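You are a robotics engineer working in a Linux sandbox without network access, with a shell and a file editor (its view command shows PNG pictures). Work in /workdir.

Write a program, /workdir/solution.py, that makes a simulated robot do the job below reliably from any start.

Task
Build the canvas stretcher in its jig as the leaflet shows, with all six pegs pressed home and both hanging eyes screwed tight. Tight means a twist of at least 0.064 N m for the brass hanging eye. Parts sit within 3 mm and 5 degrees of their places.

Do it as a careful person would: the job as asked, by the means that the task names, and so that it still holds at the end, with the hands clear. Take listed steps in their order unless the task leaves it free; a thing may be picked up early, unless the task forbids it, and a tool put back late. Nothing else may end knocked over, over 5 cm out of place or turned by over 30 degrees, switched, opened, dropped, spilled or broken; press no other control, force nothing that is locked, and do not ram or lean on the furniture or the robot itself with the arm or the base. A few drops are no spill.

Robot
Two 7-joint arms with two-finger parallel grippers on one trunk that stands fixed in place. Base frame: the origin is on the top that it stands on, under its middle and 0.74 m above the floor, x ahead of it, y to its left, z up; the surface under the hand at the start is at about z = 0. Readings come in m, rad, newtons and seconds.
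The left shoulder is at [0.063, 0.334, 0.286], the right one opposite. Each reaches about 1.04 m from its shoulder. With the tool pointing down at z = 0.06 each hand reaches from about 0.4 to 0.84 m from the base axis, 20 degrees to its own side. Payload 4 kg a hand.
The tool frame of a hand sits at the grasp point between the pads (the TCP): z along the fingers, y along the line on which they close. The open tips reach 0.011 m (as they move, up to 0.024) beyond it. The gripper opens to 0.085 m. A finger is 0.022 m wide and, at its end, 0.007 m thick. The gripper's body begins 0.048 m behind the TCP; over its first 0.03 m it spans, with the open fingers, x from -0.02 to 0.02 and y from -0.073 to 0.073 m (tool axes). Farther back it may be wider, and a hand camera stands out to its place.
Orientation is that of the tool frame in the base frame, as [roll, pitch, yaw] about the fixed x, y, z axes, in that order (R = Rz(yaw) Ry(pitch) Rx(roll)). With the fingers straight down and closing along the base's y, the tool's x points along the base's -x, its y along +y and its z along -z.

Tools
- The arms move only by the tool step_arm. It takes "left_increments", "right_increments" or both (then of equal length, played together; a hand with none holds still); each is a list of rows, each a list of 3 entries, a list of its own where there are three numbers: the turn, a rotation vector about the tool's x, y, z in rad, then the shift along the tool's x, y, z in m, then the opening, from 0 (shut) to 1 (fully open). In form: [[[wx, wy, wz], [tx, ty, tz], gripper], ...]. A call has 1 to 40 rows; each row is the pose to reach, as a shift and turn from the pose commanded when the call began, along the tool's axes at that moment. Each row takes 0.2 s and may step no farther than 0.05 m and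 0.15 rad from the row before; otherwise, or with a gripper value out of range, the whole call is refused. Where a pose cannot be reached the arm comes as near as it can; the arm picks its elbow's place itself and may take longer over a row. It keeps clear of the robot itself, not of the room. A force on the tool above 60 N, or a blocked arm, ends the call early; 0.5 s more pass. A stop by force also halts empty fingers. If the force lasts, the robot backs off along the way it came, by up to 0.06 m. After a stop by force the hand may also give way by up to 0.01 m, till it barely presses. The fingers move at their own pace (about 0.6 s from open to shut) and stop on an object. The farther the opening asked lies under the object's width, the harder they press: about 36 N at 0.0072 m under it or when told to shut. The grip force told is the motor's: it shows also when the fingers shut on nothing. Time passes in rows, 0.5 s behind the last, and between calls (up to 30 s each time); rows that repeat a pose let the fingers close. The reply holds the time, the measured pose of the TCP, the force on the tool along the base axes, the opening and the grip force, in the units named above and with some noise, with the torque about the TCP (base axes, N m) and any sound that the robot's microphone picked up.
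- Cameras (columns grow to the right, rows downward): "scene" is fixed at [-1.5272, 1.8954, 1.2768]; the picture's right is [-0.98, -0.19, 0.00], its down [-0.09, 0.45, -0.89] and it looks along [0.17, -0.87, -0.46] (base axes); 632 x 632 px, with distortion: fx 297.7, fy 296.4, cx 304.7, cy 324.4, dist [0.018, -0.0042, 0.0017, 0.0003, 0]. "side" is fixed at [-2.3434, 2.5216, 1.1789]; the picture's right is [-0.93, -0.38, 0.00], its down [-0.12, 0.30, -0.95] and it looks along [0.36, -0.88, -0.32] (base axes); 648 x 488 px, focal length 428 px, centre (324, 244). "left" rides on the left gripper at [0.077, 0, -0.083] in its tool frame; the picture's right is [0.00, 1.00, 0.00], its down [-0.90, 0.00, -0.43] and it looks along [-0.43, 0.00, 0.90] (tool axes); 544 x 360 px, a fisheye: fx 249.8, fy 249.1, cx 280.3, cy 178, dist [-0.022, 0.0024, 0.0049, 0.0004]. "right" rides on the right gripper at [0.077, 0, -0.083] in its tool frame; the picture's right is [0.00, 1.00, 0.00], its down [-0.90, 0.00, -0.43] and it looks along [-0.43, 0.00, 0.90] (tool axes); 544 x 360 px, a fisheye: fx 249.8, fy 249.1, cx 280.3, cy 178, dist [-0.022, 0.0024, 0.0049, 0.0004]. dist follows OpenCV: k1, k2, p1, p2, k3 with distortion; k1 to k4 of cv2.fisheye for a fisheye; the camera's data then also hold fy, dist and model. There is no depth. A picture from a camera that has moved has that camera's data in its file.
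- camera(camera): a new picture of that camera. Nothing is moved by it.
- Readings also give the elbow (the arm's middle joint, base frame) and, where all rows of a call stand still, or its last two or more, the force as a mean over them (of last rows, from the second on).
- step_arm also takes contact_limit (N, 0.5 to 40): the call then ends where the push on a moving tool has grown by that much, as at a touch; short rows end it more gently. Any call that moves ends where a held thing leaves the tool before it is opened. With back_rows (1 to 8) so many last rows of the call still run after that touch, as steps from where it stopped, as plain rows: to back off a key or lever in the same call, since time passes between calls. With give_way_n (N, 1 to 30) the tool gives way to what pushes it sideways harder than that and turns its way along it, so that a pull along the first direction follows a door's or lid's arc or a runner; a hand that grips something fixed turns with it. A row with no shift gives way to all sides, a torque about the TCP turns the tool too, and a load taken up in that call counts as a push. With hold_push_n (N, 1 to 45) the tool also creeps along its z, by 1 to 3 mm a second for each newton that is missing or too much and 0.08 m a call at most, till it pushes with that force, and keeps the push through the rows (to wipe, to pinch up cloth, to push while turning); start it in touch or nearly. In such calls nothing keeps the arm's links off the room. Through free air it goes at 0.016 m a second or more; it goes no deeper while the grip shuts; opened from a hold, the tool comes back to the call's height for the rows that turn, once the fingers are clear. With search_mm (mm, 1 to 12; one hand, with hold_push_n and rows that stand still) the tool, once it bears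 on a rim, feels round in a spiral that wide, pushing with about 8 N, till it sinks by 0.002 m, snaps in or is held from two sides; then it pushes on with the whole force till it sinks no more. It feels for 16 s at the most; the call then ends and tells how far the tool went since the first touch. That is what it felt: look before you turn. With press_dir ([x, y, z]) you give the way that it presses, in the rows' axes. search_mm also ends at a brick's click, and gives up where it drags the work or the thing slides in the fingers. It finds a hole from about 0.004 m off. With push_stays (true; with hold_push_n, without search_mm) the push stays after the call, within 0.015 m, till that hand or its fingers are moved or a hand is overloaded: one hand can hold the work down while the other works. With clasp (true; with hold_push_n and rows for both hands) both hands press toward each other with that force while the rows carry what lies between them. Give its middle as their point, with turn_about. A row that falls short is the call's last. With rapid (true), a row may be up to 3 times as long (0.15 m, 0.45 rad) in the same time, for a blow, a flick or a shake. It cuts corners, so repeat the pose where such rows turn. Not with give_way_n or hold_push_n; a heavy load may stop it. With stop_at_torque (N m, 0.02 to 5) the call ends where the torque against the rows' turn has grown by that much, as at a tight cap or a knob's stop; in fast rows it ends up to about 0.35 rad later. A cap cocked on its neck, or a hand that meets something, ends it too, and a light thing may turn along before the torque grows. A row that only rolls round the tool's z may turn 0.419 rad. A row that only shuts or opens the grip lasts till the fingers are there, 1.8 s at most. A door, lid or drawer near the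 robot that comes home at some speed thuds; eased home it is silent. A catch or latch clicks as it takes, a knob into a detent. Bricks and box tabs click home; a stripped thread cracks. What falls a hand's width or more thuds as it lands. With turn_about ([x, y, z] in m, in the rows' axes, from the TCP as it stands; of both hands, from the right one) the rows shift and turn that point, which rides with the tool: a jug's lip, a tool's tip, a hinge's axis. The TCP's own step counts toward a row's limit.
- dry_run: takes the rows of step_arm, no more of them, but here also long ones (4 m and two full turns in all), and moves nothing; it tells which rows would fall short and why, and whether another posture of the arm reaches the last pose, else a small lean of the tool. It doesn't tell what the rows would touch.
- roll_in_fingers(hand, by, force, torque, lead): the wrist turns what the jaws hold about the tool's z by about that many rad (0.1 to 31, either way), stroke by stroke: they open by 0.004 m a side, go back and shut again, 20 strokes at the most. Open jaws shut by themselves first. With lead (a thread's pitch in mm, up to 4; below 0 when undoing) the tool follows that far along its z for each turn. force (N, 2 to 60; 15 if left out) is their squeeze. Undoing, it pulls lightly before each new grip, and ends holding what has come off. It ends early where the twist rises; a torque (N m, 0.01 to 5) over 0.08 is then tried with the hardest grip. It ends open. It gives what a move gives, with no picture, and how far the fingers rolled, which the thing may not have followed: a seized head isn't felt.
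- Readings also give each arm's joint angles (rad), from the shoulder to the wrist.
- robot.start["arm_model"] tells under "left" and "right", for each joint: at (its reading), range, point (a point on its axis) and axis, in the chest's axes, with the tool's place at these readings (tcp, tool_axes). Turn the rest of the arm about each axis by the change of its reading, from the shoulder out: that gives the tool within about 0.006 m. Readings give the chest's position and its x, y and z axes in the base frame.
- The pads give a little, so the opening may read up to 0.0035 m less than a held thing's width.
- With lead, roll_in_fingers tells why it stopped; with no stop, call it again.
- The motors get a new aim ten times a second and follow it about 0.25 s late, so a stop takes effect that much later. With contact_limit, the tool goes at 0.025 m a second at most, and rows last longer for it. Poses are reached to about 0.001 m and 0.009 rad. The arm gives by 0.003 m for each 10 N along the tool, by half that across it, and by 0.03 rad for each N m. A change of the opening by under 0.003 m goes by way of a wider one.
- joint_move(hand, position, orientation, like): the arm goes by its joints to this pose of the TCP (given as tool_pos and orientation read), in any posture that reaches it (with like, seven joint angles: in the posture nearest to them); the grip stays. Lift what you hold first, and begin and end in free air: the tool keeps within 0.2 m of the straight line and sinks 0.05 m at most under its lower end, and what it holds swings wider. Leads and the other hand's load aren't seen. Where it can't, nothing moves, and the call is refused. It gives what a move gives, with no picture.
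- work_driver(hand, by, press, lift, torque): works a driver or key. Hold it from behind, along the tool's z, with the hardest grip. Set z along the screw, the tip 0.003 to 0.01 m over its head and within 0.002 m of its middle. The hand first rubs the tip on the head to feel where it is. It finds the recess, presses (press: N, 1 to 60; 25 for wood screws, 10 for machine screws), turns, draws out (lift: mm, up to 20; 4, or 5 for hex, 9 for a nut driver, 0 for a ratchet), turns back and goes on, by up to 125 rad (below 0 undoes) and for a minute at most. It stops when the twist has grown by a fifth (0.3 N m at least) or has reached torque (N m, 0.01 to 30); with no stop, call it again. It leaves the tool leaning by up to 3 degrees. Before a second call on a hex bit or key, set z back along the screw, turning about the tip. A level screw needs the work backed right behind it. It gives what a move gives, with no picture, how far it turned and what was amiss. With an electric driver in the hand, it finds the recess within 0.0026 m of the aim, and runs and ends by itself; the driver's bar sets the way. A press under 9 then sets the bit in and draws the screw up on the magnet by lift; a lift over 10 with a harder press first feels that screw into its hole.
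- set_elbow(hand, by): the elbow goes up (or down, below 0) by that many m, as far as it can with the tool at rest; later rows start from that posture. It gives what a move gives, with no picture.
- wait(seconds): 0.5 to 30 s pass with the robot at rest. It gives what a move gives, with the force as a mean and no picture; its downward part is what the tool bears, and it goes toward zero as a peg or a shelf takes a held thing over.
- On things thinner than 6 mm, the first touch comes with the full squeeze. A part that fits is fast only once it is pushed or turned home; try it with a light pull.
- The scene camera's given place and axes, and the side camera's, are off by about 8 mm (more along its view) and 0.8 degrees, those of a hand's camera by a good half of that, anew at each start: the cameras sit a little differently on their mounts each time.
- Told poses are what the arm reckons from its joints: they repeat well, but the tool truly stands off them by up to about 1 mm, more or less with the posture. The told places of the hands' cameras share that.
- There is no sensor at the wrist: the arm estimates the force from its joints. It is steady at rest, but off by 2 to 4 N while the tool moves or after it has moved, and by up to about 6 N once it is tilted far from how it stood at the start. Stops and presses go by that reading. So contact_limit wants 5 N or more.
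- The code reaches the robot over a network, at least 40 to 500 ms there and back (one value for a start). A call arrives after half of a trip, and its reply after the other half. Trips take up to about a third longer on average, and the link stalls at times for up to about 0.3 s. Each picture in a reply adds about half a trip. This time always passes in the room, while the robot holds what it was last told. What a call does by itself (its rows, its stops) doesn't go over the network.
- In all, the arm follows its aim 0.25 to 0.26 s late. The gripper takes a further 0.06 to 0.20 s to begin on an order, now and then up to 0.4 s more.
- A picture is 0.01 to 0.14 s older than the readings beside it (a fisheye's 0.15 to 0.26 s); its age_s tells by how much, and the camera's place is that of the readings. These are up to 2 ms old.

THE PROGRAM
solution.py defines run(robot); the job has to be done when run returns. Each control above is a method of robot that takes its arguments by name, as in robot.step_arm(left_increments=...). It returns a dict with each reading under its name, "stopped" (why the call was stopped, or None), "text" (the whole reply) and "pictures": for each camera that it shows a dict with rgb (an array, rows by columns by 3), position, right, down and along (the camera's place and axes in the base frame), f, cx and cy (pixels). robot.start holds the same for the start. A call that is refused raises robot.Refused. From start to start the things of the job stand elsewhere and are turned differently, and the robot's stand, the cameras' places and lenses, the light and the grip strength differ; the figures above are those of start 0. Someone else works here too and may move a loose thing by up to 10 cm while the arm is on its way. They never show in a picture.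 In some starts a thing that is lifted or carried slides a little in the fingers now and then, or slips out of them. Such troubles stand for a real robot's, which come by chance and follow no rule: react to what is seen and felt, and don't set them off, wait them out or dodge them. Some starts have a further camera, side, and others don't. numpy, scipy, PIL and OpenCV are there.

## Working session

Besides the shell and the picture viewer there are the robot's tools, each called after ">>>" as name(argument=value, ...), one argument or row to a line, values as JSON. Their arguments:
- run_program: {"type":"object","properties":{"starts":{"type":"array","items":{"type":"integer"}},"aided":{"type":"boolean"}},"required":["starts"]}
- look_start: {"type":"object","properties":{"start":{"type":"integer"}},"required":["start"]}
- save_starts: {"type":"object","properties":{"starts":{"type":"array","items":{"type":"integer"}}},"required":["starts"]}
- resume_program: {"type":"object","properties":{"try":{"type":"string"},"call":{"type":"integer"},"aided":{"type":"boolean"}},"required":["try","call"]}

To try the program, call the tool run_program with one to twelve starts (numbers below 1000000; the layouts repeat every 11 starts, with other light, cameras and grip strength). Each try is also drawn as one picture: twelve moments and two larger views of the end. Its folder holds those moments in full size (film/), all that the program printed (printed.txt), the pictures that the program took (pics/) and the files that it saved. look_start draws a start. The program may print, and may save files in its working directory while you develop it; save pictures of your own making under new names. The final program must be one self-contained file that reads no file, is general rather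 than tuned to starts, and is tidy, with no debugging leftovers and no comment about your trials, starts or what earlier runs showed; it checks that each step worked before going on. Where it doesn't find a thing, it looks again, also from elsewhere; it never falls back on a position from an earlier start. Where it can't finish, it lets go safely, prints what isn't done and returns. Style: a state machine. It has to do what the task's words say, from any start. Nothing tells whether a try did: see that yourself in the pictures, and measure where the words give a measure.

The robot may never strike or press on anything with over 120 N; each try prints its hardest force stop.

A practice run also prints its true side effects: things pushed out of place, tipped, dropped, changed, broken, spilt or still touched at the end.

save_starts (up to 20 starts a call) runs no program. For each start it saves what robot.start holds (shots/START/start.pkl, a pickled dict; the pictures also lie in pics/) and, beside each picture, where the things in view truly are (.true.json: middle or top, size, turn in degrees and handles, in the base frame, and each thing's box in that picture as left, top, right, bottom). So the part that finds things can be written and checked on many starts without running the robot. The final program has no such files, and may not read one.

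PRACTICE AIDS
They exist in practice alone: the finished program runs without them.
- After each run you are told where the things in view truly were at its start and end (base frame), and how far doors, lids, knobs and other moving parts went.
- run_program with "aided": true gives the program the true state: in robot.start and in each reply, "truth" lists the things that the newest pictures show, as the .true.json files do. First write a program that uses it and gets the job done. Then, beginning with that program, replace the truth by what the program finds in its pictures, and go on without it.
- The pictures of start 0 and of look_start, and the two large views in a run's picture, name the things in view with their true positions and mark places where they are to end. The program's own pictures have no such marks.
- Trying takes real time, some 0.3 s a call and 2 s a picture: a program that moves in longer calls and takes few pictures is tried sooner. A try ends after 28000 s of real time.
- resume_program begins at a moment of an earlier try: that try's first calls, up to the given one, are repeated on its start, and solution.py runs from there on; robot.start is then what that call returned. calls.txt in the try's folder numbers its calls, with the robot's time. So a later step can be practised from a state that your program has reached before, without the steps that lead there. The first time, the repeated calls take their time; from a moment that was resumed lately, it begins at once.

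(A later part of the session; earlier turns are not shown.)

View /tmp/m.png

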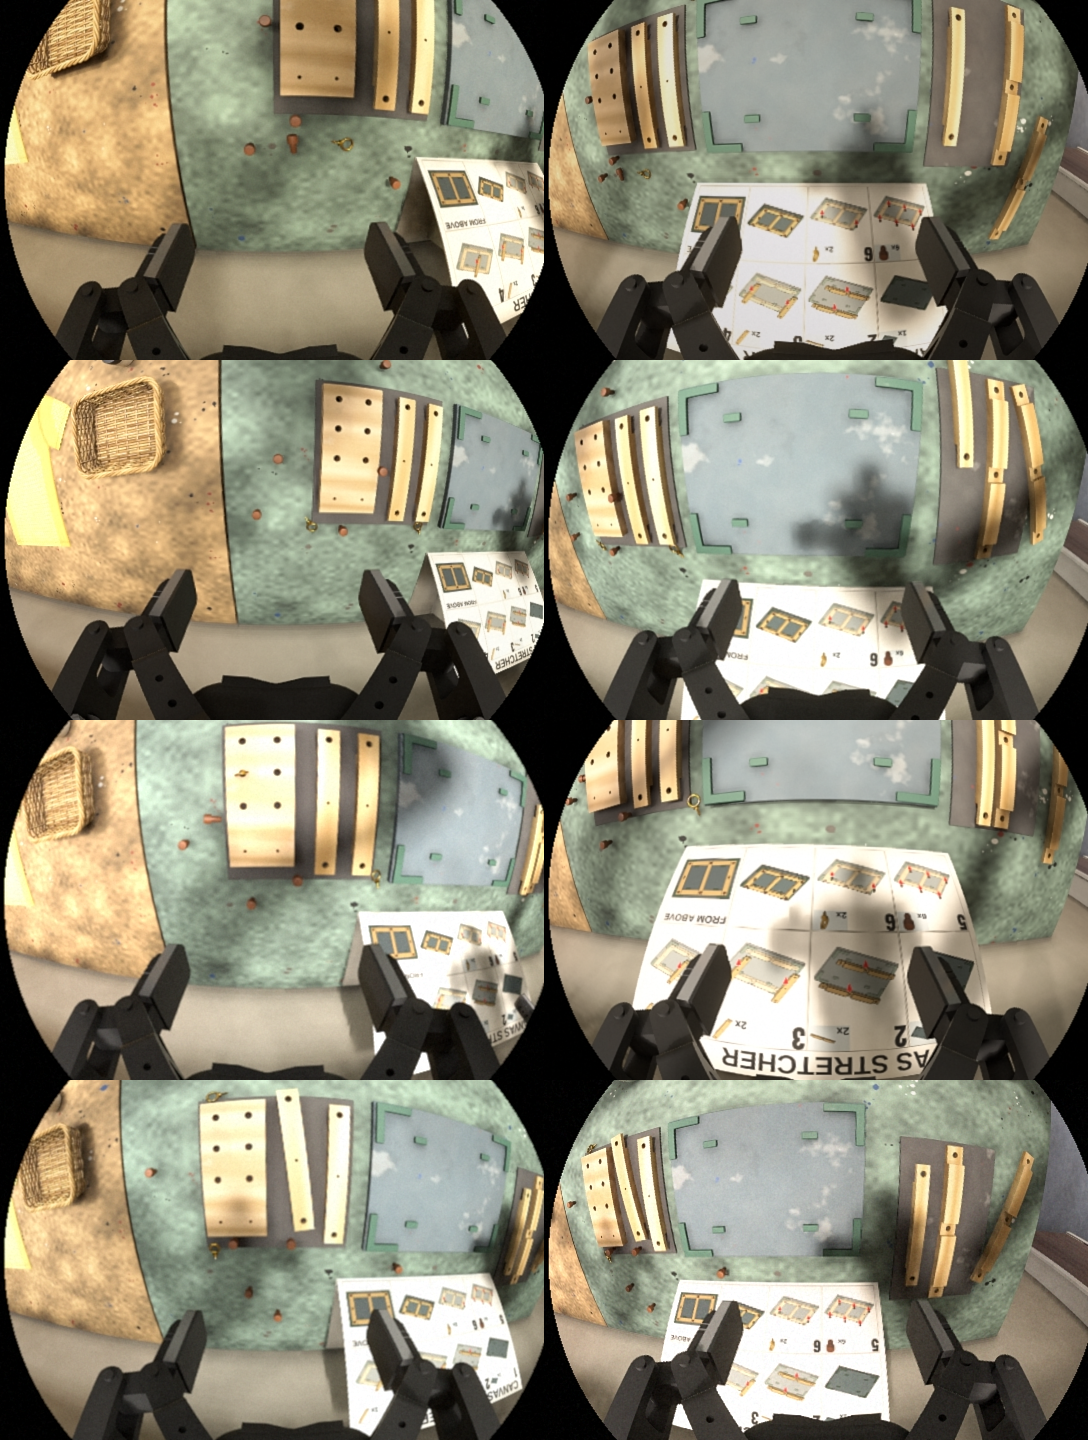

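```bash
mkdir -p /workdir/dev && cd /workdir && cat > solution.py <<'EOF'
import numpy as np, time
from scipy.spatial.transform import Rotation as Rot
def Rof(o): return Rot.from_euler('xyz',o).as_matrix()
DOWN=np.diag([-1.,1,-1])
def down(yaw=0,pitch=0):
    return Rot.from_euler('z',yaw).as_matrix()@Rot.from_euler('y',pitch).as_matrix()@DOWN
def run(robot):
    st=dict(robot.start)
    print([m for m in dir(robot) if not m.startswith('_')])
    def go(h,p,R,g=1.0):
        nonlocal st
        p0=np.array(st[h+'_tool_pos']);R0=Rof(st[h+'_orientation'])
        d=R0.T@(np.array(p)-p0); w=Rot.from_matrix(R0.T@R).as_rotvec()
        n=int(max(np.linalg.norm(d)/0.04,np.linalg.norm(w)/0.13))+1
        rows=[[list(w*(i+1)/n),list(d*(i+1)/n),g] for i in range(n)]
        t=time.time()
        st=robot.step_arm(**{h+'_increments':rows})
        print(h,p,'->',st[h+'_tool_pos'],st[h+'_orientation'],st['stopped'],list(st.get('pictures',{})),time.time()-t)
    def shot(h):
        t=time.time()
        r=robot.camera(camera=h)
        print('shot',time.time()-t,r.keys())
        print(r['text'])
    go('left',[0.38,-0.06,0.28],down(0,-0.5))
    print(st['text']); print(st.keys())
    shot('left')
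    go('left',[0.42,0.04,0.22],down(0,-0.6)); shot('left')
    go('left',[0.42,-0.16,0.22],down(0,-0.6)); shot('left')
    go('left',[0.43,0.04,0.12],down(0,-0.5)); shot('left')
    go('left',[0.43,-0.16,0.12],down(0,-0.5)); shot('left')
    go('left',[0.30,-0.06,0.14],down(0,0.3)); shot('left')
    go('left',[0.36,0.30,0.14],down(0,0.3)); shot('left')
    go('left',[0.36,0.30,0.05],down(0,0.0)); shot('left')
    go('right',[0.45,-0.48,0.05],down(0,0)); shot('right')
    go('right',[0.33,-0.40,0.10],down(0,0.3)); shot('right')
EOF
```

```text
(no output)
```

>>> run_program(
  starts=[0],
  aided=true,
)

```text
start 0: the program ran to its end; ended at 29 s after 20 calls; force stops 0; side effects: none; picture: runs/002_start0/film.png
truly, at the start (base frame, m): long stretcher bar middle [0.3, 0.3, 0.015], turned 1.0 degrees; long stretcher bar middle [0.496, 0.398, 0.009], turned 171.0 degrees; narrow cross brace middle [0.303, 0.172, 0.015], turned 1.0 degrees; short stretcher bar middle [0.303, -0.288, 0.015], turned 0.0 degrees; short stretcher bar middle [0.303, -0.35, 0.015], turned 0.0 degrees; wooden peg middle [0.09, -0.511, 0.014], turned 125.0 degrees; wooden peg middle [0.3, -0.52, 0.014], turned -136.0 degrees; wooden peg middle [0.539, -0.311, 0.014], turned 165.0 degrees; wooden peg middle [0.439, -0.48, 0.014], turned -91.0 degrees; wooden peg middle [0.478, -0.482, 0.008], turned 97.0 degrees; wooden peg middle [0.48, -0.545, 0.014], turned -2.0 degrees; brass hanging eye middle [0.477, -0.406, 0.004], turned 168.0 degrees; brass hanging eye middle [0.157, -0.25, 0.004], turned -17.0 degrees; stretcher jig middle [0.303, -0.06, 0.013], turned -90.0 degrees; stretcher leaflet middle [0.593, -0.06, 0.133], turned -90.0 degrees; peg board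 middle [0.303, -0.385, 0.013], turned -90.0 degrees
truly, at the end (base frame, m): long stretcher bar middle [0.3, 0.3, 0.015], turned 1.0 degrees; long stretcher bar middle [0.496, 0.398, 0.009], turned 171.0 degrees; narrow cross brace middle [0.303, 0.172, 0.015], turned 1.0 degrees; short stretcher bar middle [0.303, -0.288, 0.015], turned 0.0 degrees; short stretcher bar middle [0.303, -0.35, 0.015], turned 0.0 degrees; wooden peg middle [0.09, -0.511, 0.014], turned 125.0 degrees; wooden peg middle [0.3, -0.52, 0.014], turned -136.0 degrees; wooden peg middle [0.439, -0.48, 0.014], turned -91.0 degrees; wooden peg middle [0.478, -0.482, 0.008], turned 97.0 degrees; brass hanging eye middle [0.477, -0.406, 0.004], turned 168.0 degrees; brass hanging eye middle [0.157, -0.25, 0.004], turned -17.0 degrees; peg board middle [0.303, -0.385, 0.013], turned -90.0 degrees; bar board middle [0.302, 0.236, 0.003], turned -89.0 degrees; white picture box front wall middle [0.438, 0.328, -0.218], turned to -0.0 degrees (shut 90.0, open 0.0); white picture box inner wall middle [0.438, 0.373, -0.218], turned to 0.0 degrees (shut 90.0, open 0.0); stretcher jig middle [0.303, -0.06, 0.013], turned -90.0 degrees
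truly, parts that move: white picture box front wall turns from 90 (shut) to 0 (open) degrees: -0 at the start, -0 to -0 on the way, -0 at the end; white picture box inner wall turns from 90 (shut) to 0 (open) degrees: 0 at the start, 0 to 0 on the way, 0 at the end
 0.325, 0.73, 1.625, -0.225, 1.276, -2.478]
right_elbow: [0.1977, -0.3219, 0.683]
left joints allow a turn about the tool's z of: [1.571, -5.585]
chest position: [0.0, 0.0, 0.2857]
chest axes: [[1.0, 0.0, 0.0], [0.0, 1.0, 0.0], [0.0, 0.0, 1.0]]
dict_keys(['stopped', 'text', 'time_s', 'left_tool_pos', 'left_orientation', 'left_ft_force', 'left_moment', 'left_finger_gap', 'left_grip_force', 'left_joint angles', 'left_elbow', 'right_tool_pos', 'right_orientation', 'right_ft_force', 'right_moment', 'right_finger_gap', 'right_grip_force', 'right_joint angles', 'right_elbow', "left joints allow a turn about the tool's z of", 'chest position', 'chest axes', 'truth', 'pictures'])
shot 0.8969650268554688 dict_keys(['stopped', 'text', 'taken', 'truth', 'pictures'])
taken
left [0.42, 0.04, 0.22] -> [0.42, 0.0402, 0.2193] [-3.136, 0.599, 3.142] None [] 0.8068923950195312
shot 0.7372939586639404 dict_keys(['stopped', 'text', 'taken', 'truth', 'pictures'])
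taken
left [0.42, -0.16, 0.22] -> [0.42, -0.1613, 0.2194] [3.135, 0.599, 3.141] None [] 0.9276883602142334
shot 1.0133984088897705 dict_keys(['stopped', 'text', 'taken', 'truth', 'pictures'])
taken
left [0.43, 0.04, 0.12] -> [0.4309, 0.0408, 0.1198] [-3.141, 0.503, 3.138] None [] 1.0279686450958252
shot 0.7272226810455322 dict_keys(['stopped', 'text', 'taken', 'truth', 'pictures'])
taken
left [0.43, -0.16, 0.12] -> [0.4301, -0.1611, 0.1199] [3.142, 0.501, -3.142] None [] 0.9383964538574219
shot 0.9367740154266357 dict_keys(['stopped', 'text', 'taken', 'truth', 'pictures'])
taken
left [0.3, -0.06, 0.14] -> [0.3002, -0.0599, 0.1405] [-3.138, -0.297, 3.14] None [] 1.00534987449646
shot 0.8417985439300537 dict_keys(['stopped', 'text', 'taken', 'truth', 'pictures'])
taken
left [0.36, 0.3, 0.14] -> [0.3589, 0.3008, 0.1408] [3.14, -0.302, -3.133] None [] 1.3800878524780273
shot 0.9694371223449707 dict_keys(['stopped', 'text', 'taken', 'truth', 'pictures'])
taken
left [0.36, 0.3, 0.05] -> [0.3594, 0.2999, 0.05] [-3.141, -0.007, 3.14] None [] 0.7167754173278809
shot 0.6789538860321045 dict_keys(['stopped', 'text', 'taken', 'truth', 'pictures'])
taken
right [0.45, -0.48, 0.05] -> [0.4501, -0.4805, 0.0496] [-3.14, 0.0, 3.142] None [] 0.8822553157806396
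shot 0.9857227802276611 dict_keys(['stopped', 'text', 'taken', 'truth', 'pictures'])
taken
right [0.33, -0.4, 0.1] -> [0.3294, -0.4001, 0.101] [3.138, -0.3, 3.14] None [] 0.7981469631195068
shot 0.7283895015716553 dict_keys(['stopped', 'text', 'taken', 'truth', 'pictures'])
taken
```

```bash
cd /workdir; ls -R runs/002_start0; head -c 2500 runs/002_start0/printed.txt; cat runs/002_start0/calls.txt | cut -c1-300; python3 -c "
from PIL import Image
import glob
fs=sorted(glob.glob('/workdir/runs/002_start0/pics/*.png'))
print(fs)
"
```

```text
runs/002_start0:
calls.txt
film
film.png
pics
printed.txt
solution.py

runs/002_start0/film:
00_0s.png
01_0s.png
02_7s.png
03_7s.png
04_13s.png
05_13s.png
06_20s.png
07_20s.png
08_26s.png
09_26s.png
10_29s.png
11_29s.png

runs/002_start0/pics:
000_left.json
000_left.png
000_right.json
000_right.png
000_scene.json
000_scene.png
000_side.json
000_side.png
002_left.json
002_left.png
004_left.json
004_left.png
007_left.json
007_left.png
009_left.json
009_left.png
012_left.json
012_left.png
014_left.json
014_left.png
017_left.json
017_left.png
019_left.json
019_left.png
022_right.json
022_right.png
024_right.json
024_right.png
['Refused', 'start']
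left [0.38, -0.06, 0.28] -> [0.3802, -0.0599, 0.2805] [3.141, 0.499, -3.141] None [] 0.7075967788696289
time_s: 1.6
left_tool_pos: [0.3802, -0.0599, 0.2805]
left_orientation: [3.141, 0.499, -3.141]
left_ft_force: [0.2, 0.2, -0.4]
left_moment: [0.09, 0.06, -0.08]
left_finger_gap: 0.0851
left_grip_force: 0.0
left_joint angles: [0.918, 0.361, -0.323, 1.651, 0.675, 1.061, 1.616]
left_elbow: [0.1541, 0.217, 0.6797]
right_tool_pos: [0.4393, -0.5026, 0.2813]
right_orientation: [-3.14, 0.002, 3.142]
right_ft_force: [-0.5, 0.5, 0.2]
right_moment: [-0.21, -0.09, -0.03]
right_finger_gap: 0.0851
right_grip_force: 0.1
right_joint angles: [0.106, 0.325, 0.73, 1.625, -0.225, 1.276, -2.478]
right_elbow: [0.1977, -0.3219, 0.683]
left joints allow a turn about the tool's z of: [1.571, -5.585]
chest position: [0.0, 0.0, 0.2857]
chest axes: [[1.0, 0.0, 0.0], [0.0, 1.0, 0.0], [0.0, 0.0, 1.0]]
dict_keys(['stopped', 'text', 'time_s', 'left_tool_pos', 'left_orientation', 'left_ft_force', 'left_moment', 'left_finger_gap', 'left_grip_force', 'left_joint angles', 'left_elbow', 'right_tool_pos', 'right_orientation', 'right_ft_force', 'right_moment', 'right_finger_gap', 'right_grip_force', 'right_joint angles', 'right_elbow', "left joints allow a turn about the tool's z of", 'chest position', 'chest axes', 'truth', 'pictures'])
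shot 0.8969650268554688 dict_keys(['stopped', 'text', 'taken', 'truth', 'pictures'])
taken
left [0.42, 0.04, 0.22] -> [0.42, 0.0402, 0.2193] [-3.136, 0.599, 3.142] None [] 0.8068923950195312
shot 0.7372939586639404 dict_keys(['stopped', 'text', 'taken', 'truth', 'pictures'])
taken
left [0.42, -0.16, 0.22] -> [0.42, -0.1613, 0.2194] [3.135, 0.599, 3.141] None [] 0.9276883602142334
shot 1.0133984088897705 dict_keys(['stopped', 'text', 'taken', 'truth', 'pictures'])
taken
left [0.43, 0.04, 0.12] -> [0.4309, 0.0408, 0.1198] [-3.141, 0.503, 3.138] None [] 1.0279686450958252
shot 0.7272226810455322 dict_keys(['stopped', 'text', 'taken', 'truth', 'pictures'])
taken
left [0.43, -0.16, 0.12] -> [0.4301, -0.1611, 0.1199] [3.142, 0.501, -3.142] None [] 0.9383964538574219
shot 0.9367740154266357 dict_keys(['stopped', 'text', 'taken', 'truth', 'pictures'])
taken
left [0.3, -0.06, 0.14] -> [0.3002, -0.0599, 0.1405] [-3.138, -0.297, 3.14] None [] 1.00534987449646
shot 0.8417985439300537 dict_keys(['stopped', 'text', 'taken', 'truth', 'pictures'])
taken
left [0.36, 0.3, 0.14] -> [0.3589, 0.3008, 0.1408] [3.14, -0.302, -3.133] None [] 1.3800878524780273
sho1 1.6 s step_arm
2 2.0 s camera
3 4.0 s step_arm
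4 4.5 s camera
5 6.9 s step_arm
6 7.4 s camera
7 10.2 s step_arm
8 10.7 s camera
9 13.3 s step_arm
10 13.8 s camera
11 16.5 s step_arm
12 17.0 s camera
13 20.4 s step_arm
14 20.9 s camera
15 22.8 s step_arm
16 23.2 s camera
17 25.6 s step_arm
18 26.2 s camera
19 28.4 s step_arm
20 28.9 s camera
['/workdir/runs/002_start0/pics/000_left.png', '/workdir/runs/002_start0/pics/000_right.png', '/workdir/runs/002_start0/pics/000_scene.png', '/workdir/runs/002_start0/pics/000_side.png', '/workdir/runs/002_start0/pics/002_left.png', '/workdir/runs/002_start0/pics/004_left.png', '/workdir/runs/002_start0/pics/007_left.png', '/workdir/runs/002_start0/pics/009_left.png', '/workdir/runs/002_start0/pics/012_left.png', '/workdir/runs/002_start0/pics/014_left.png', '/workdir/runs/002_start0/pics/017_left.png', '/workdir/runs/002_start0/pics/019_left.png', '/workdir/runs/002_start0/pics/022_right.png', '/workdir/runs/002_start0/pics/024_right.png']
```

View /workdir/runs/002_start0/film.png

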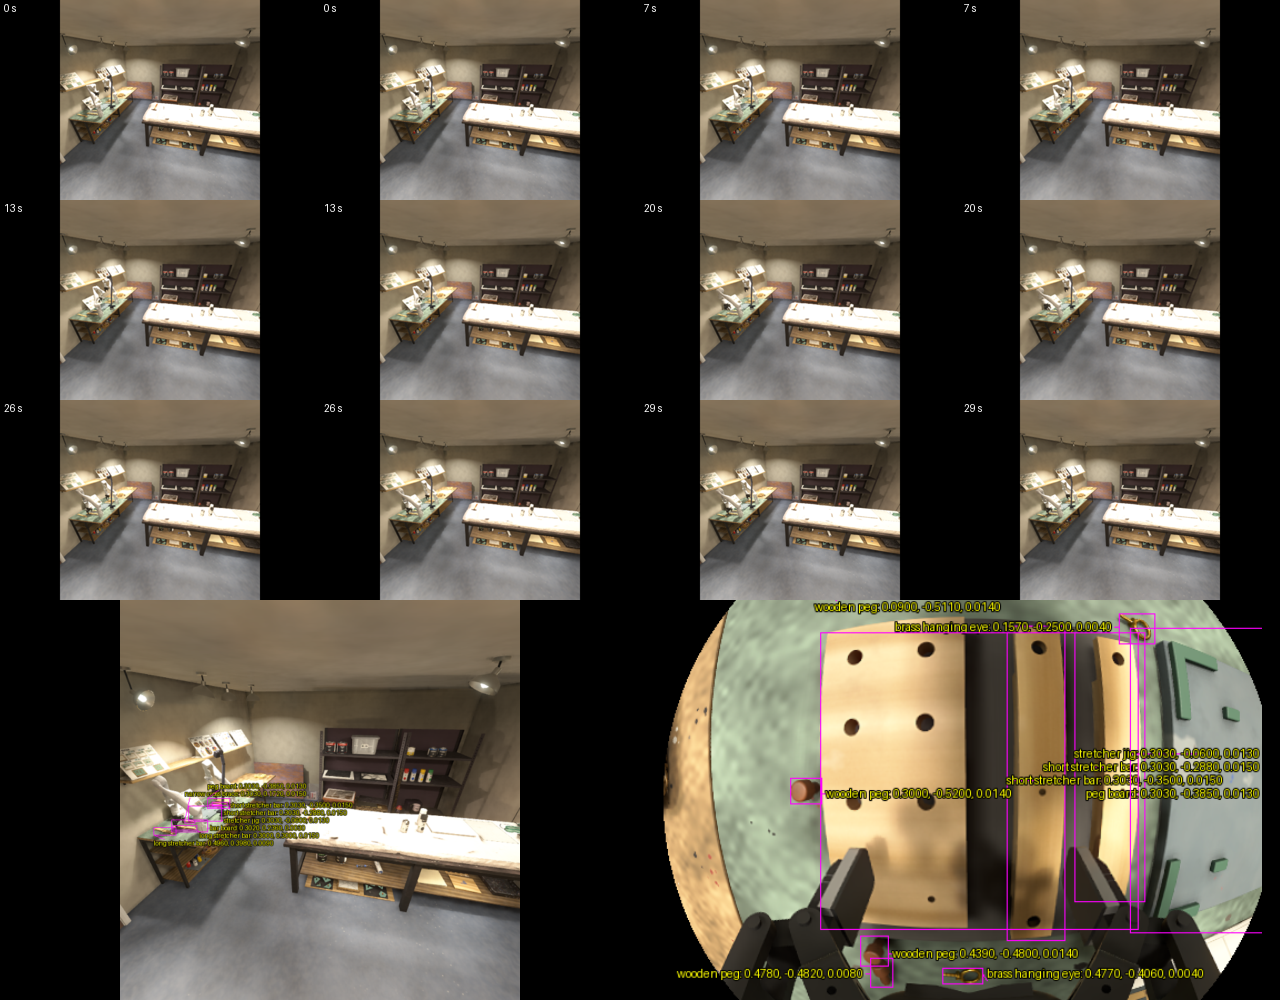

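```bash
cd /workdir; cat > dev/mont.py <<'EOF'
#!/usr/bin/env python3
"""mont.py out cols scale rot files..."""
import sys
from PIL import Image, ImageDraw
out,cols,scale,rot=sys.argv[1],int(sys.argv[2]),float(sys.argv[3]),int(sys.argv[4])
fs=sys.argv[5:]
ims=[Image.open(f).convert('RGB') for f in fs]
ims=[i.rotate(rot,expand=True).resize((int(i.rotate(rot,expand=True).width*scale),int(i.rotate(rot,expand=True).height*scale)),Image.LANCZOS) for i in ims]
w=max(i.width for i in ims);h=max(i.height for i in ims)
W=Image.new('RGB',(w*cols,h*((len(ims)+cols-1)//cols)))
for k,i in enumerate(ims):
    ImageDraw.Draw(i).text((2,2),'/'.join(fs[k].split('/')[-3::2]),fill=(255,255,0))
    W.paste(i,(w*(k%cols),h*(k//cols)))
W.save(out)
EOF
P=runs/002_start0/pics; python3 dev/mont.py /tmp/m.png 2 1.7 180 $P/004_left.png $P/007_left.png $P/009_left.png $P/012_left.png; python3 dev/mont.py /tmp/m2.png 2 1.7 180 $P/014_left.png $P/017_left.png $P/019_left.png $P/022_right.png
```

```text
(no output)
```

View /tmp/m.png

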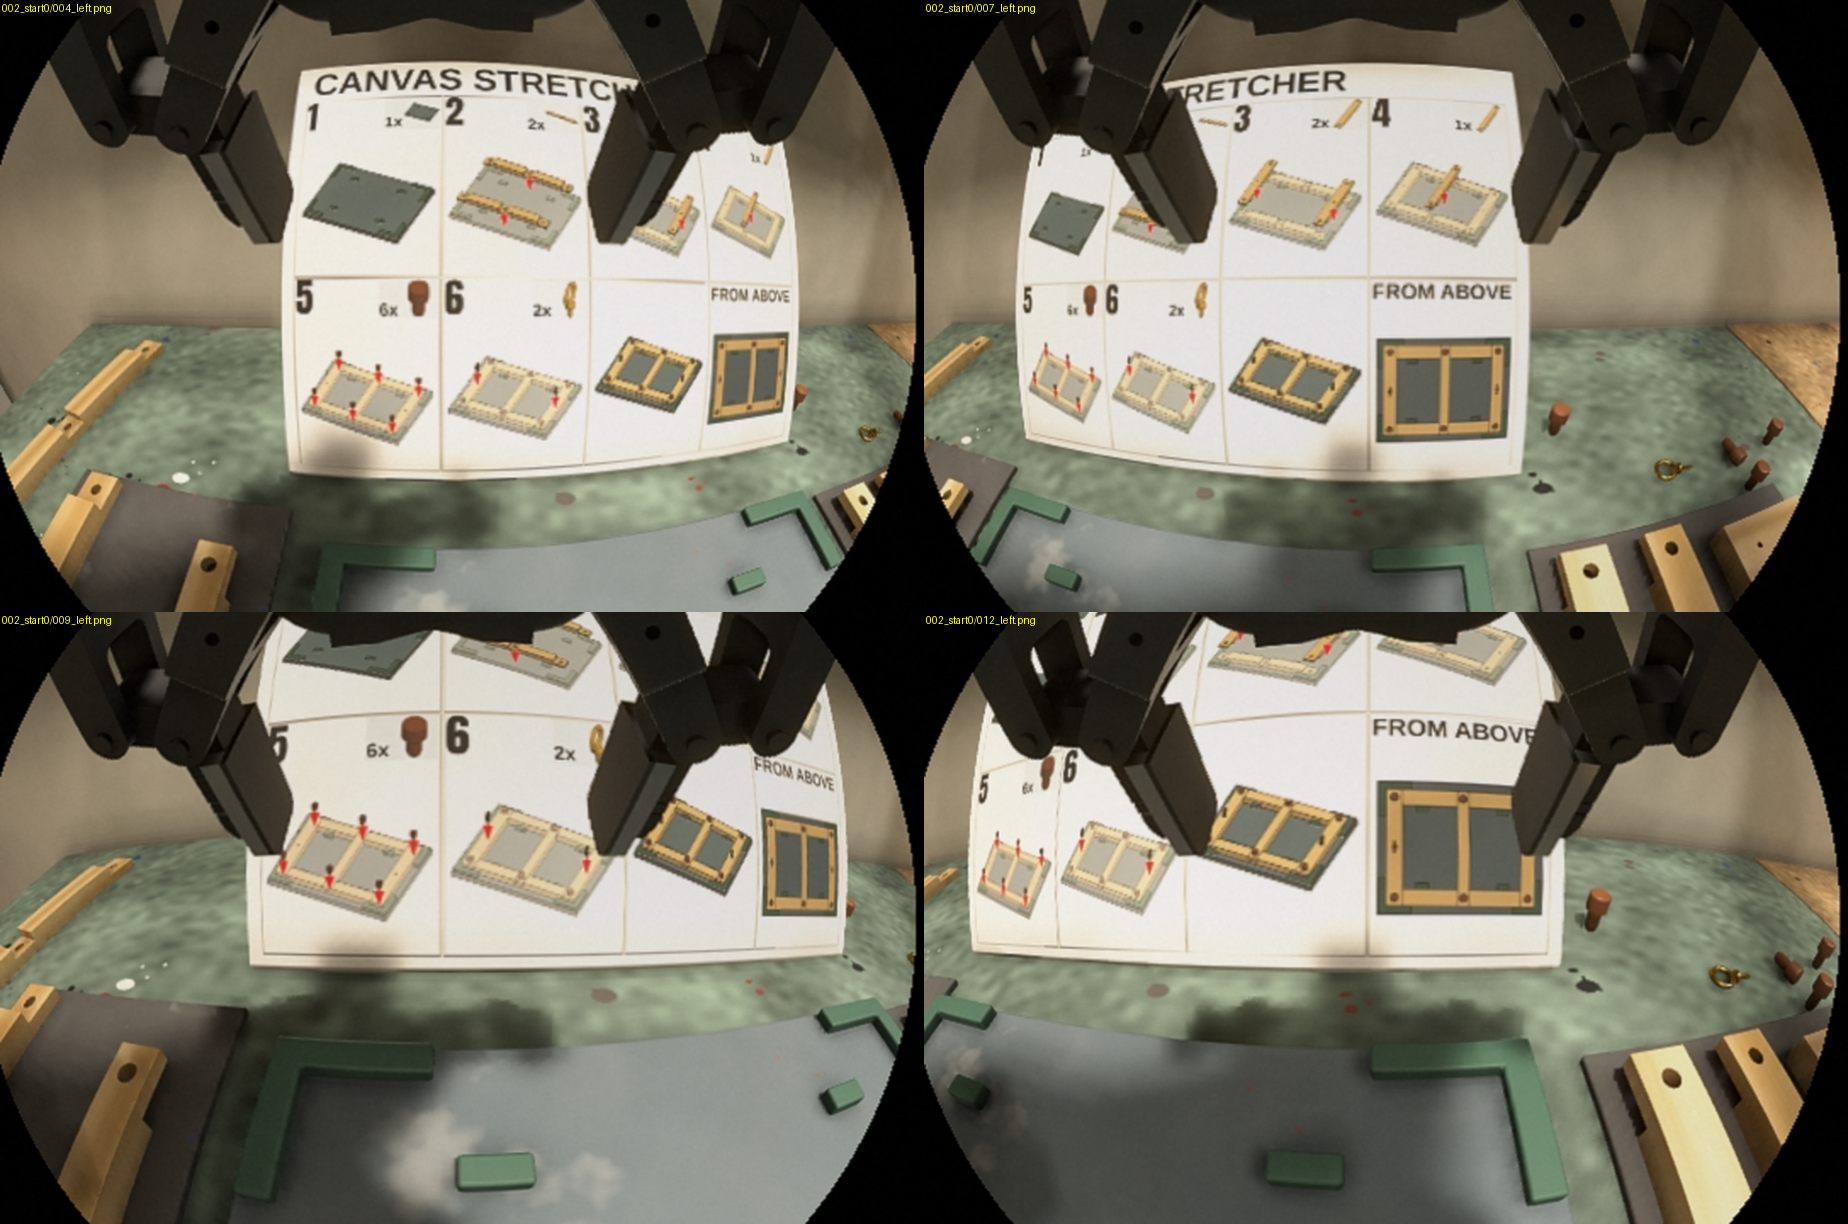

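View /tmp/m2.png

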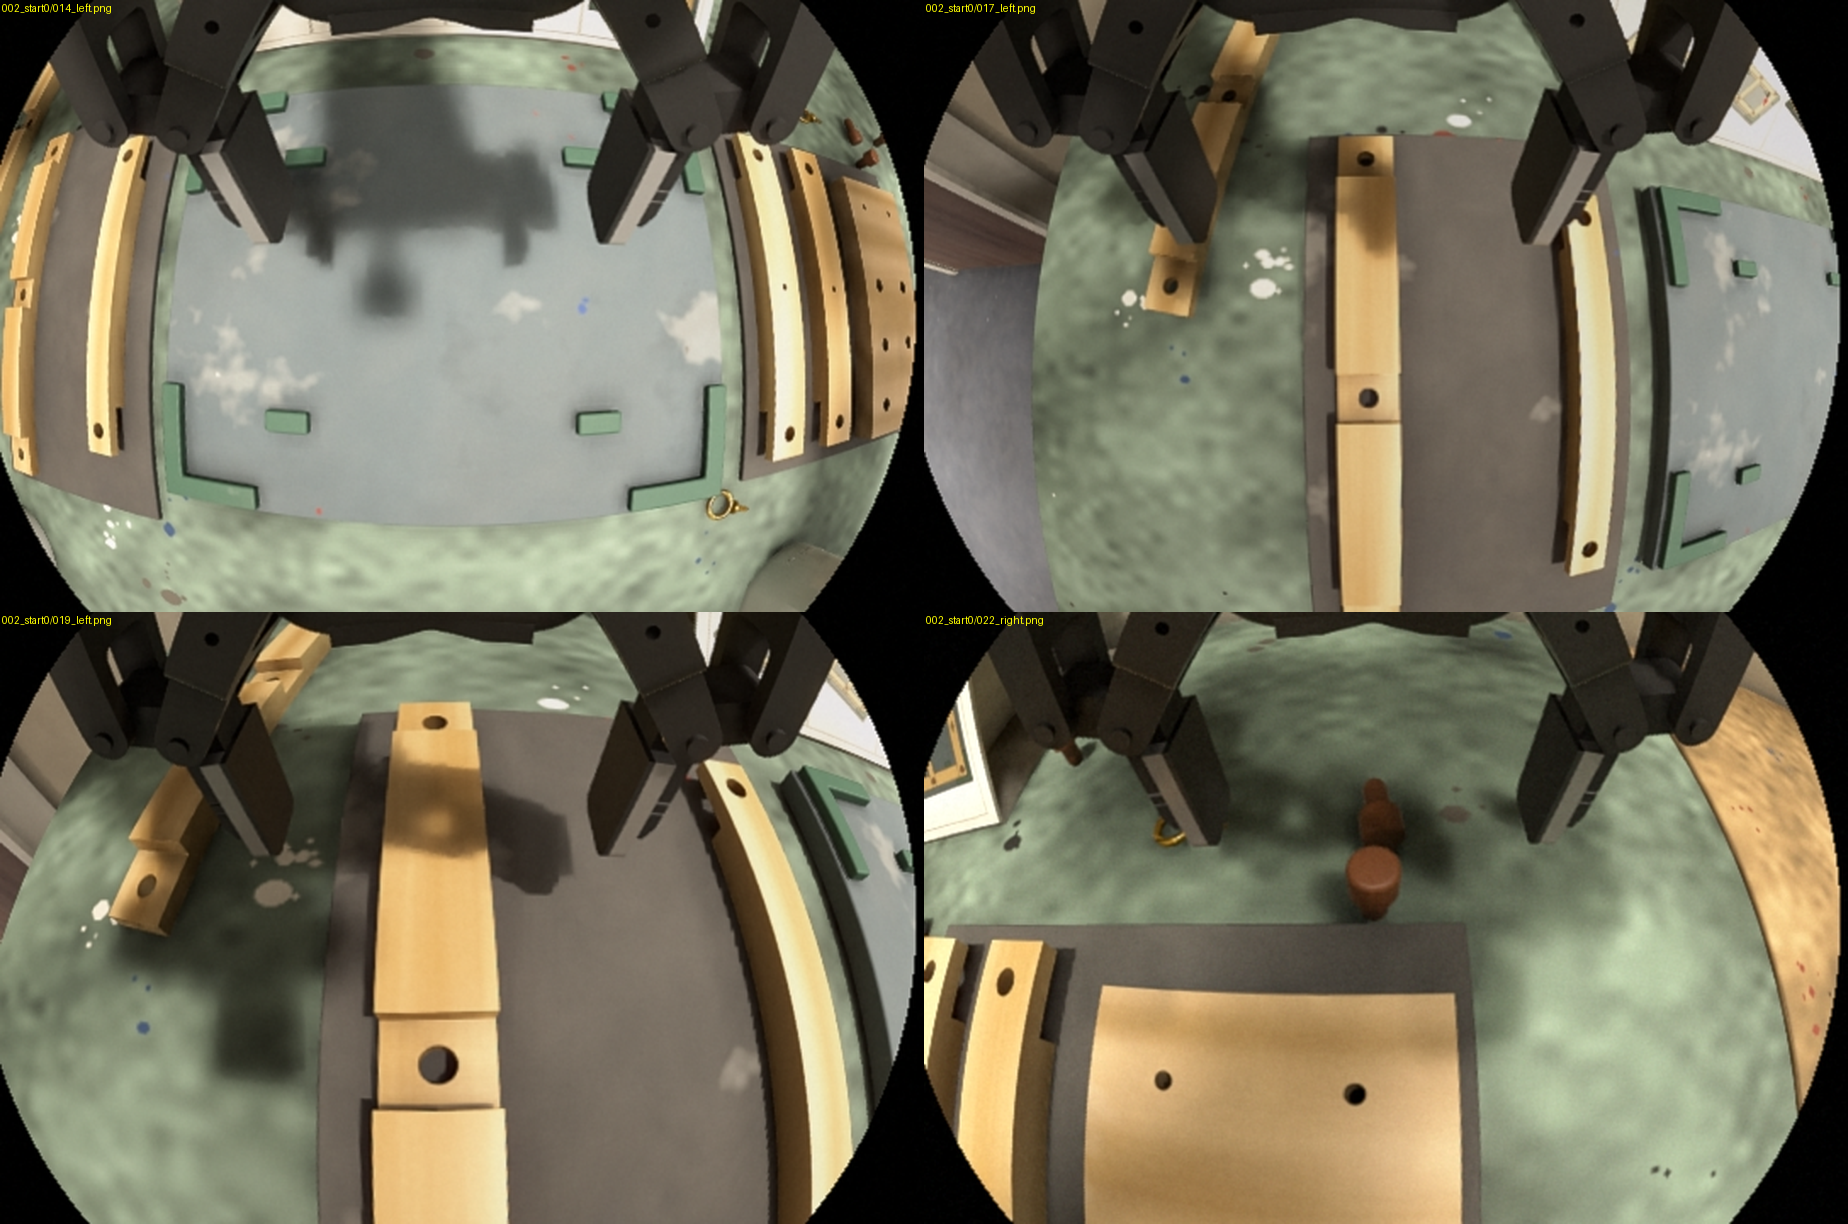

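```bash
cd /workdir; python3 dev/mont.py /tmp/m.png 3 1 0 shots/{4,5,6,7,8,9,10,11,12}/pics/000_right.png shots/{5,6,9}/pics/000_left.png; python3 -c "
from PIL import Image
a=Image.open('shots/0/pics/000_side.png').crop((20,110,260,350)).resize((960,960),Image.LANCZOS)
b=Image.open('shots/0/pics/000_scene.png').crop((20,190,260,430)).resize((960,960),Image.LANCZOS)
W=Image.new('RGB',(1920,960));W.paste(a,(0,0));W.paste(b,(960,0));W.save('/tmp/m2.png')"
```

```text
(no output)
```

View /tmp/m.png

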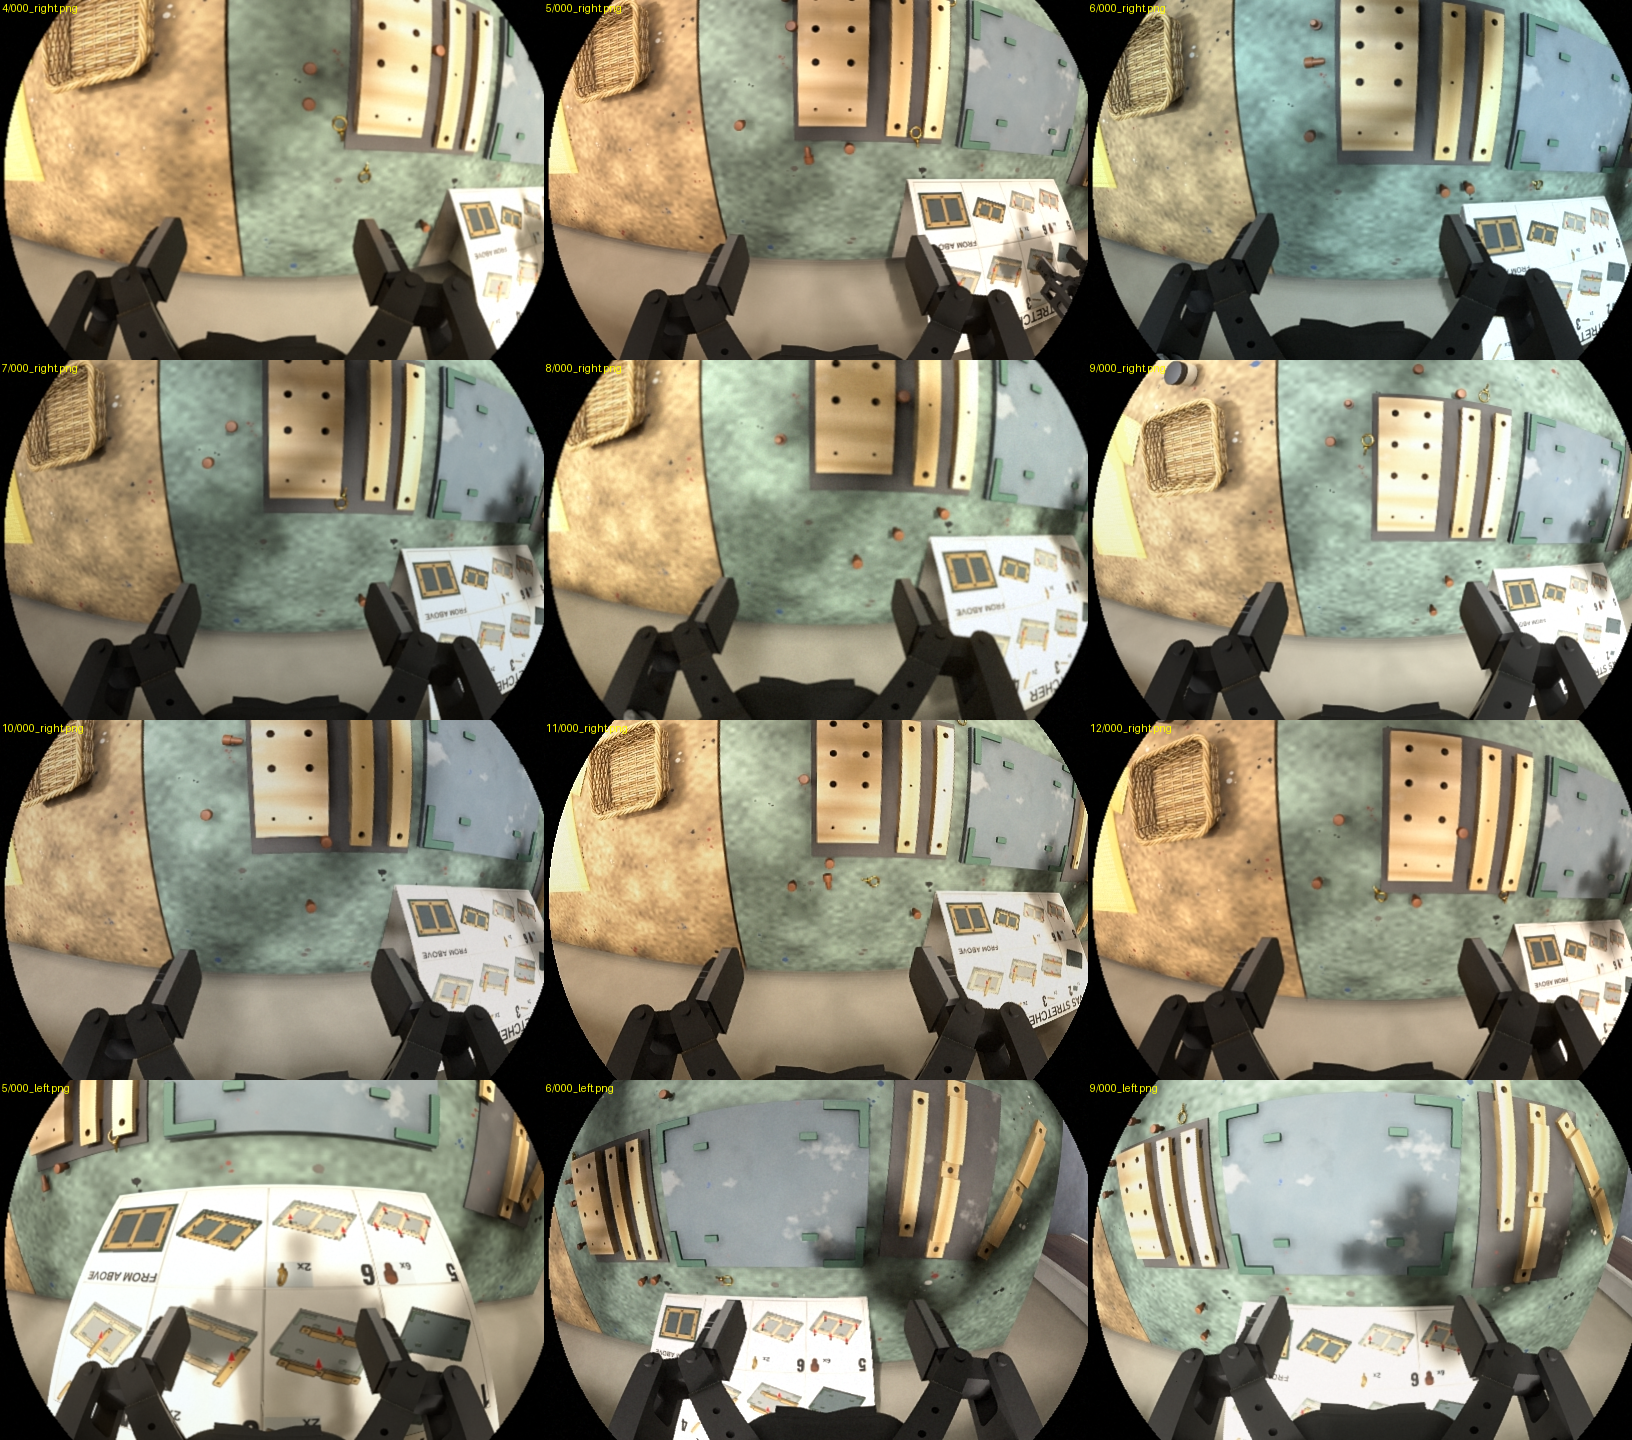

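View /tmp/m2.png

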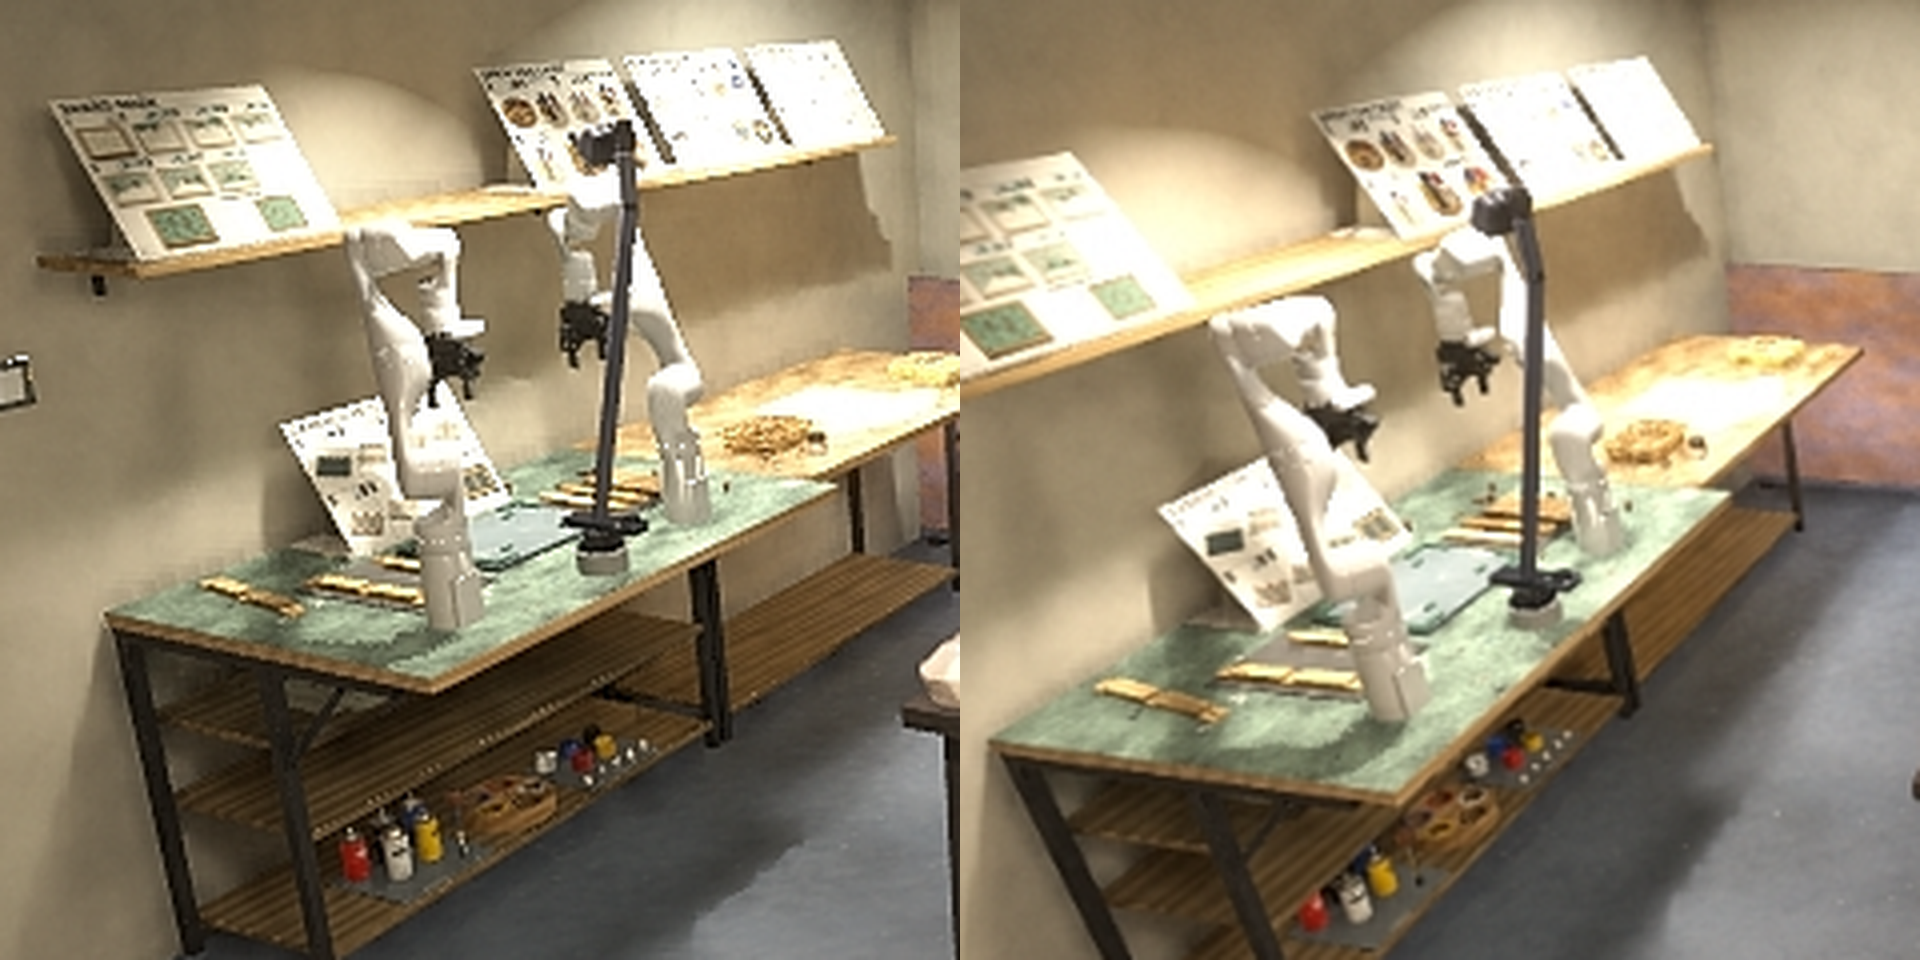

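```bash
cd /workdir && cat > dev/base.py <<'EOF'
import numpy as np, time, pickle, os
from scipy.spatial.transform import Rotation as Rot
def Rof(o): return Rot.from_euler('xyz',o).as_matrix()
DOWN=np.diag([-1.,1,-1])
def down(yaw=0,pitch=0,roll=0):
    return Rot.from_euler('ZYX',[yaw,pitch,roll]).as_matrix()@DOWN
class X:
    def __init__(s,robot):
        s.r=robot; s.st=dict(robot.start); s.log=[]; s.g={'left':1.,'right':1.}
        s.log.append(('start',{},dict(robot.start)))
    def call(s,name,**k):
        try: r=getattr(s.r,name)(**k)
        except s.r.Refused as e:
            print(name,'REFUSED',e); return None
        s.log.append((name,k,r))
        if 'left_tool_pos' in r: s.st=r
        return r
    def pose(s,h): return np.array(s.st[h+'_tool_pos']),Rof(s.st[h+'_orientation'])
    def rows(s,h,p,R,g=None,step=0.04,hold=0):
        if g is None: g=s.g[h]
        p0,R0=s.pose(h)
        d=R0.T@(np.array(p)-p0); w=Rot.from_matrix(R0.T@R).as_rotvec()
        n=int(max(np.linalg.norm(d)/step,np.linalg.norm(w)/0.13))+1
        rows=[[list(w*(i+1)/n),list(d*(i+1)/n),g] for i in range(n)]
        return rows+[rows[-1]]*hold
    def go(s,h,p,R,g=None,step=0.04,hold=0,**k):
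        if g is not None: s.g[h]=g
        r=s.call('step_arm',**{h+'_increments':s.rows(h,p,R,g,step,hold)},**k)
        if r: s.show(h,r,'go '+str(np.round(p,4)))
        return r
    def show(s,h,r,tag=''):
        print(tag,h,'t',r['time_s'],r[h+'_tool_pos'],r[h+'_orientation'],'F',r[h+'_ft_force'],'M',r[h+'_moment'],'gap',r[h+'_finger_gap'],r[h+'_grip_force'],'q',r[h+'_joint angles'],r['stopped'])
        known=('time_s','left_','right_','chest','left joints allow','right joints allow')
        for l in r['text'].split('\n'):
            if not l.startswith(known): print('   >>',l)
    def shot(s,h):
        r=s.call('camera',camera=h)
        s.log[-1][2]['state']={k:v for k,v in s.st.items() if k not in('pictures','text')}
        return r['pictures'][h]
    def save(s):
        pickle.dump(s.log,open('log.pkl','wb'))
EOF
cat dev/base.py - > solution.py <<'EOF'
def run(robot):
    x=X(robot); print(os.getcwd(), os.path.exists('/workdir/dev/base.py'), os.cpu_count())
    for h,c in (('left',[0.33,0.12]),('right',[0.35,-0.42])):
        c=np.array(c+[0.15])
        for yaw,pitch,d in ((0,0,(0,0,0)),(1.2,0,(0,0,0)),(-1.2,0,(0,0,0)),(0,0,(0.0,0.08,0.06)),(0,0.5,(0.02,-0.06,0.0)),(0,-0.4,(0.03,0,-0.03))):
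            x.go(h,c+d,down(yaw,pitch),hold=1); x.shot(h)
        x.go(h,c+[0,0,0.05],down())
    for h,p,R in (('right',[0.15,-0.317,0.05],down()),('right',[0.15,-0.317,0.05],down(0,0.6)),('right',[0.25,-0.39,0.05],down()),('left',[0.15,-0.317,0.05],down(-1.57)),('left',[0.076,-0.24,0.05],down(1.57))):
        r=x.call('dry_run',**{h+'_increments':x.rows(h,p,R)})
        print('DRY',h,p,{k:v for k,v in r.items() if k!='truth'} if r else None)
    # look back at the robot
    x.go('left',[0.35,0.05,0.25],down(2.6,-0.6)); x.shot('left')
    x.go('left',[0.35,-0.1,0.15],down(2.6,-0.6)); x.shot('left')
    x.go('left',[0.35,0.1,0.25],down(0,0))
    x.go('left',[0.35,0.1,0.35],down(0,-1.3)); x.shot('left')
    x.go('left',[0.35,0.25,0.25],down(0,-1.3)); x.shot('left')
    x.go('left',[0.35,0.25,0.25],down(0,0))
    r=x.call('joint_move',hand='left',position=[0.35,0.1,0.2],orientation=[3.1416,0,1.0]); x.show('left',r,'jm')
    r=x.call('set_elbow',hand='left',by=-0.1); x.show('left',r,'elbow')
    x.go('left',[0.35,0.2,0.2],Rof([3.1416,0,1.0]))
    x.go('left',[0.35,0.1,0.2],Rof([3.1416,0,1.0]))
    x.save()
EOF
```

```text
(no output)
```

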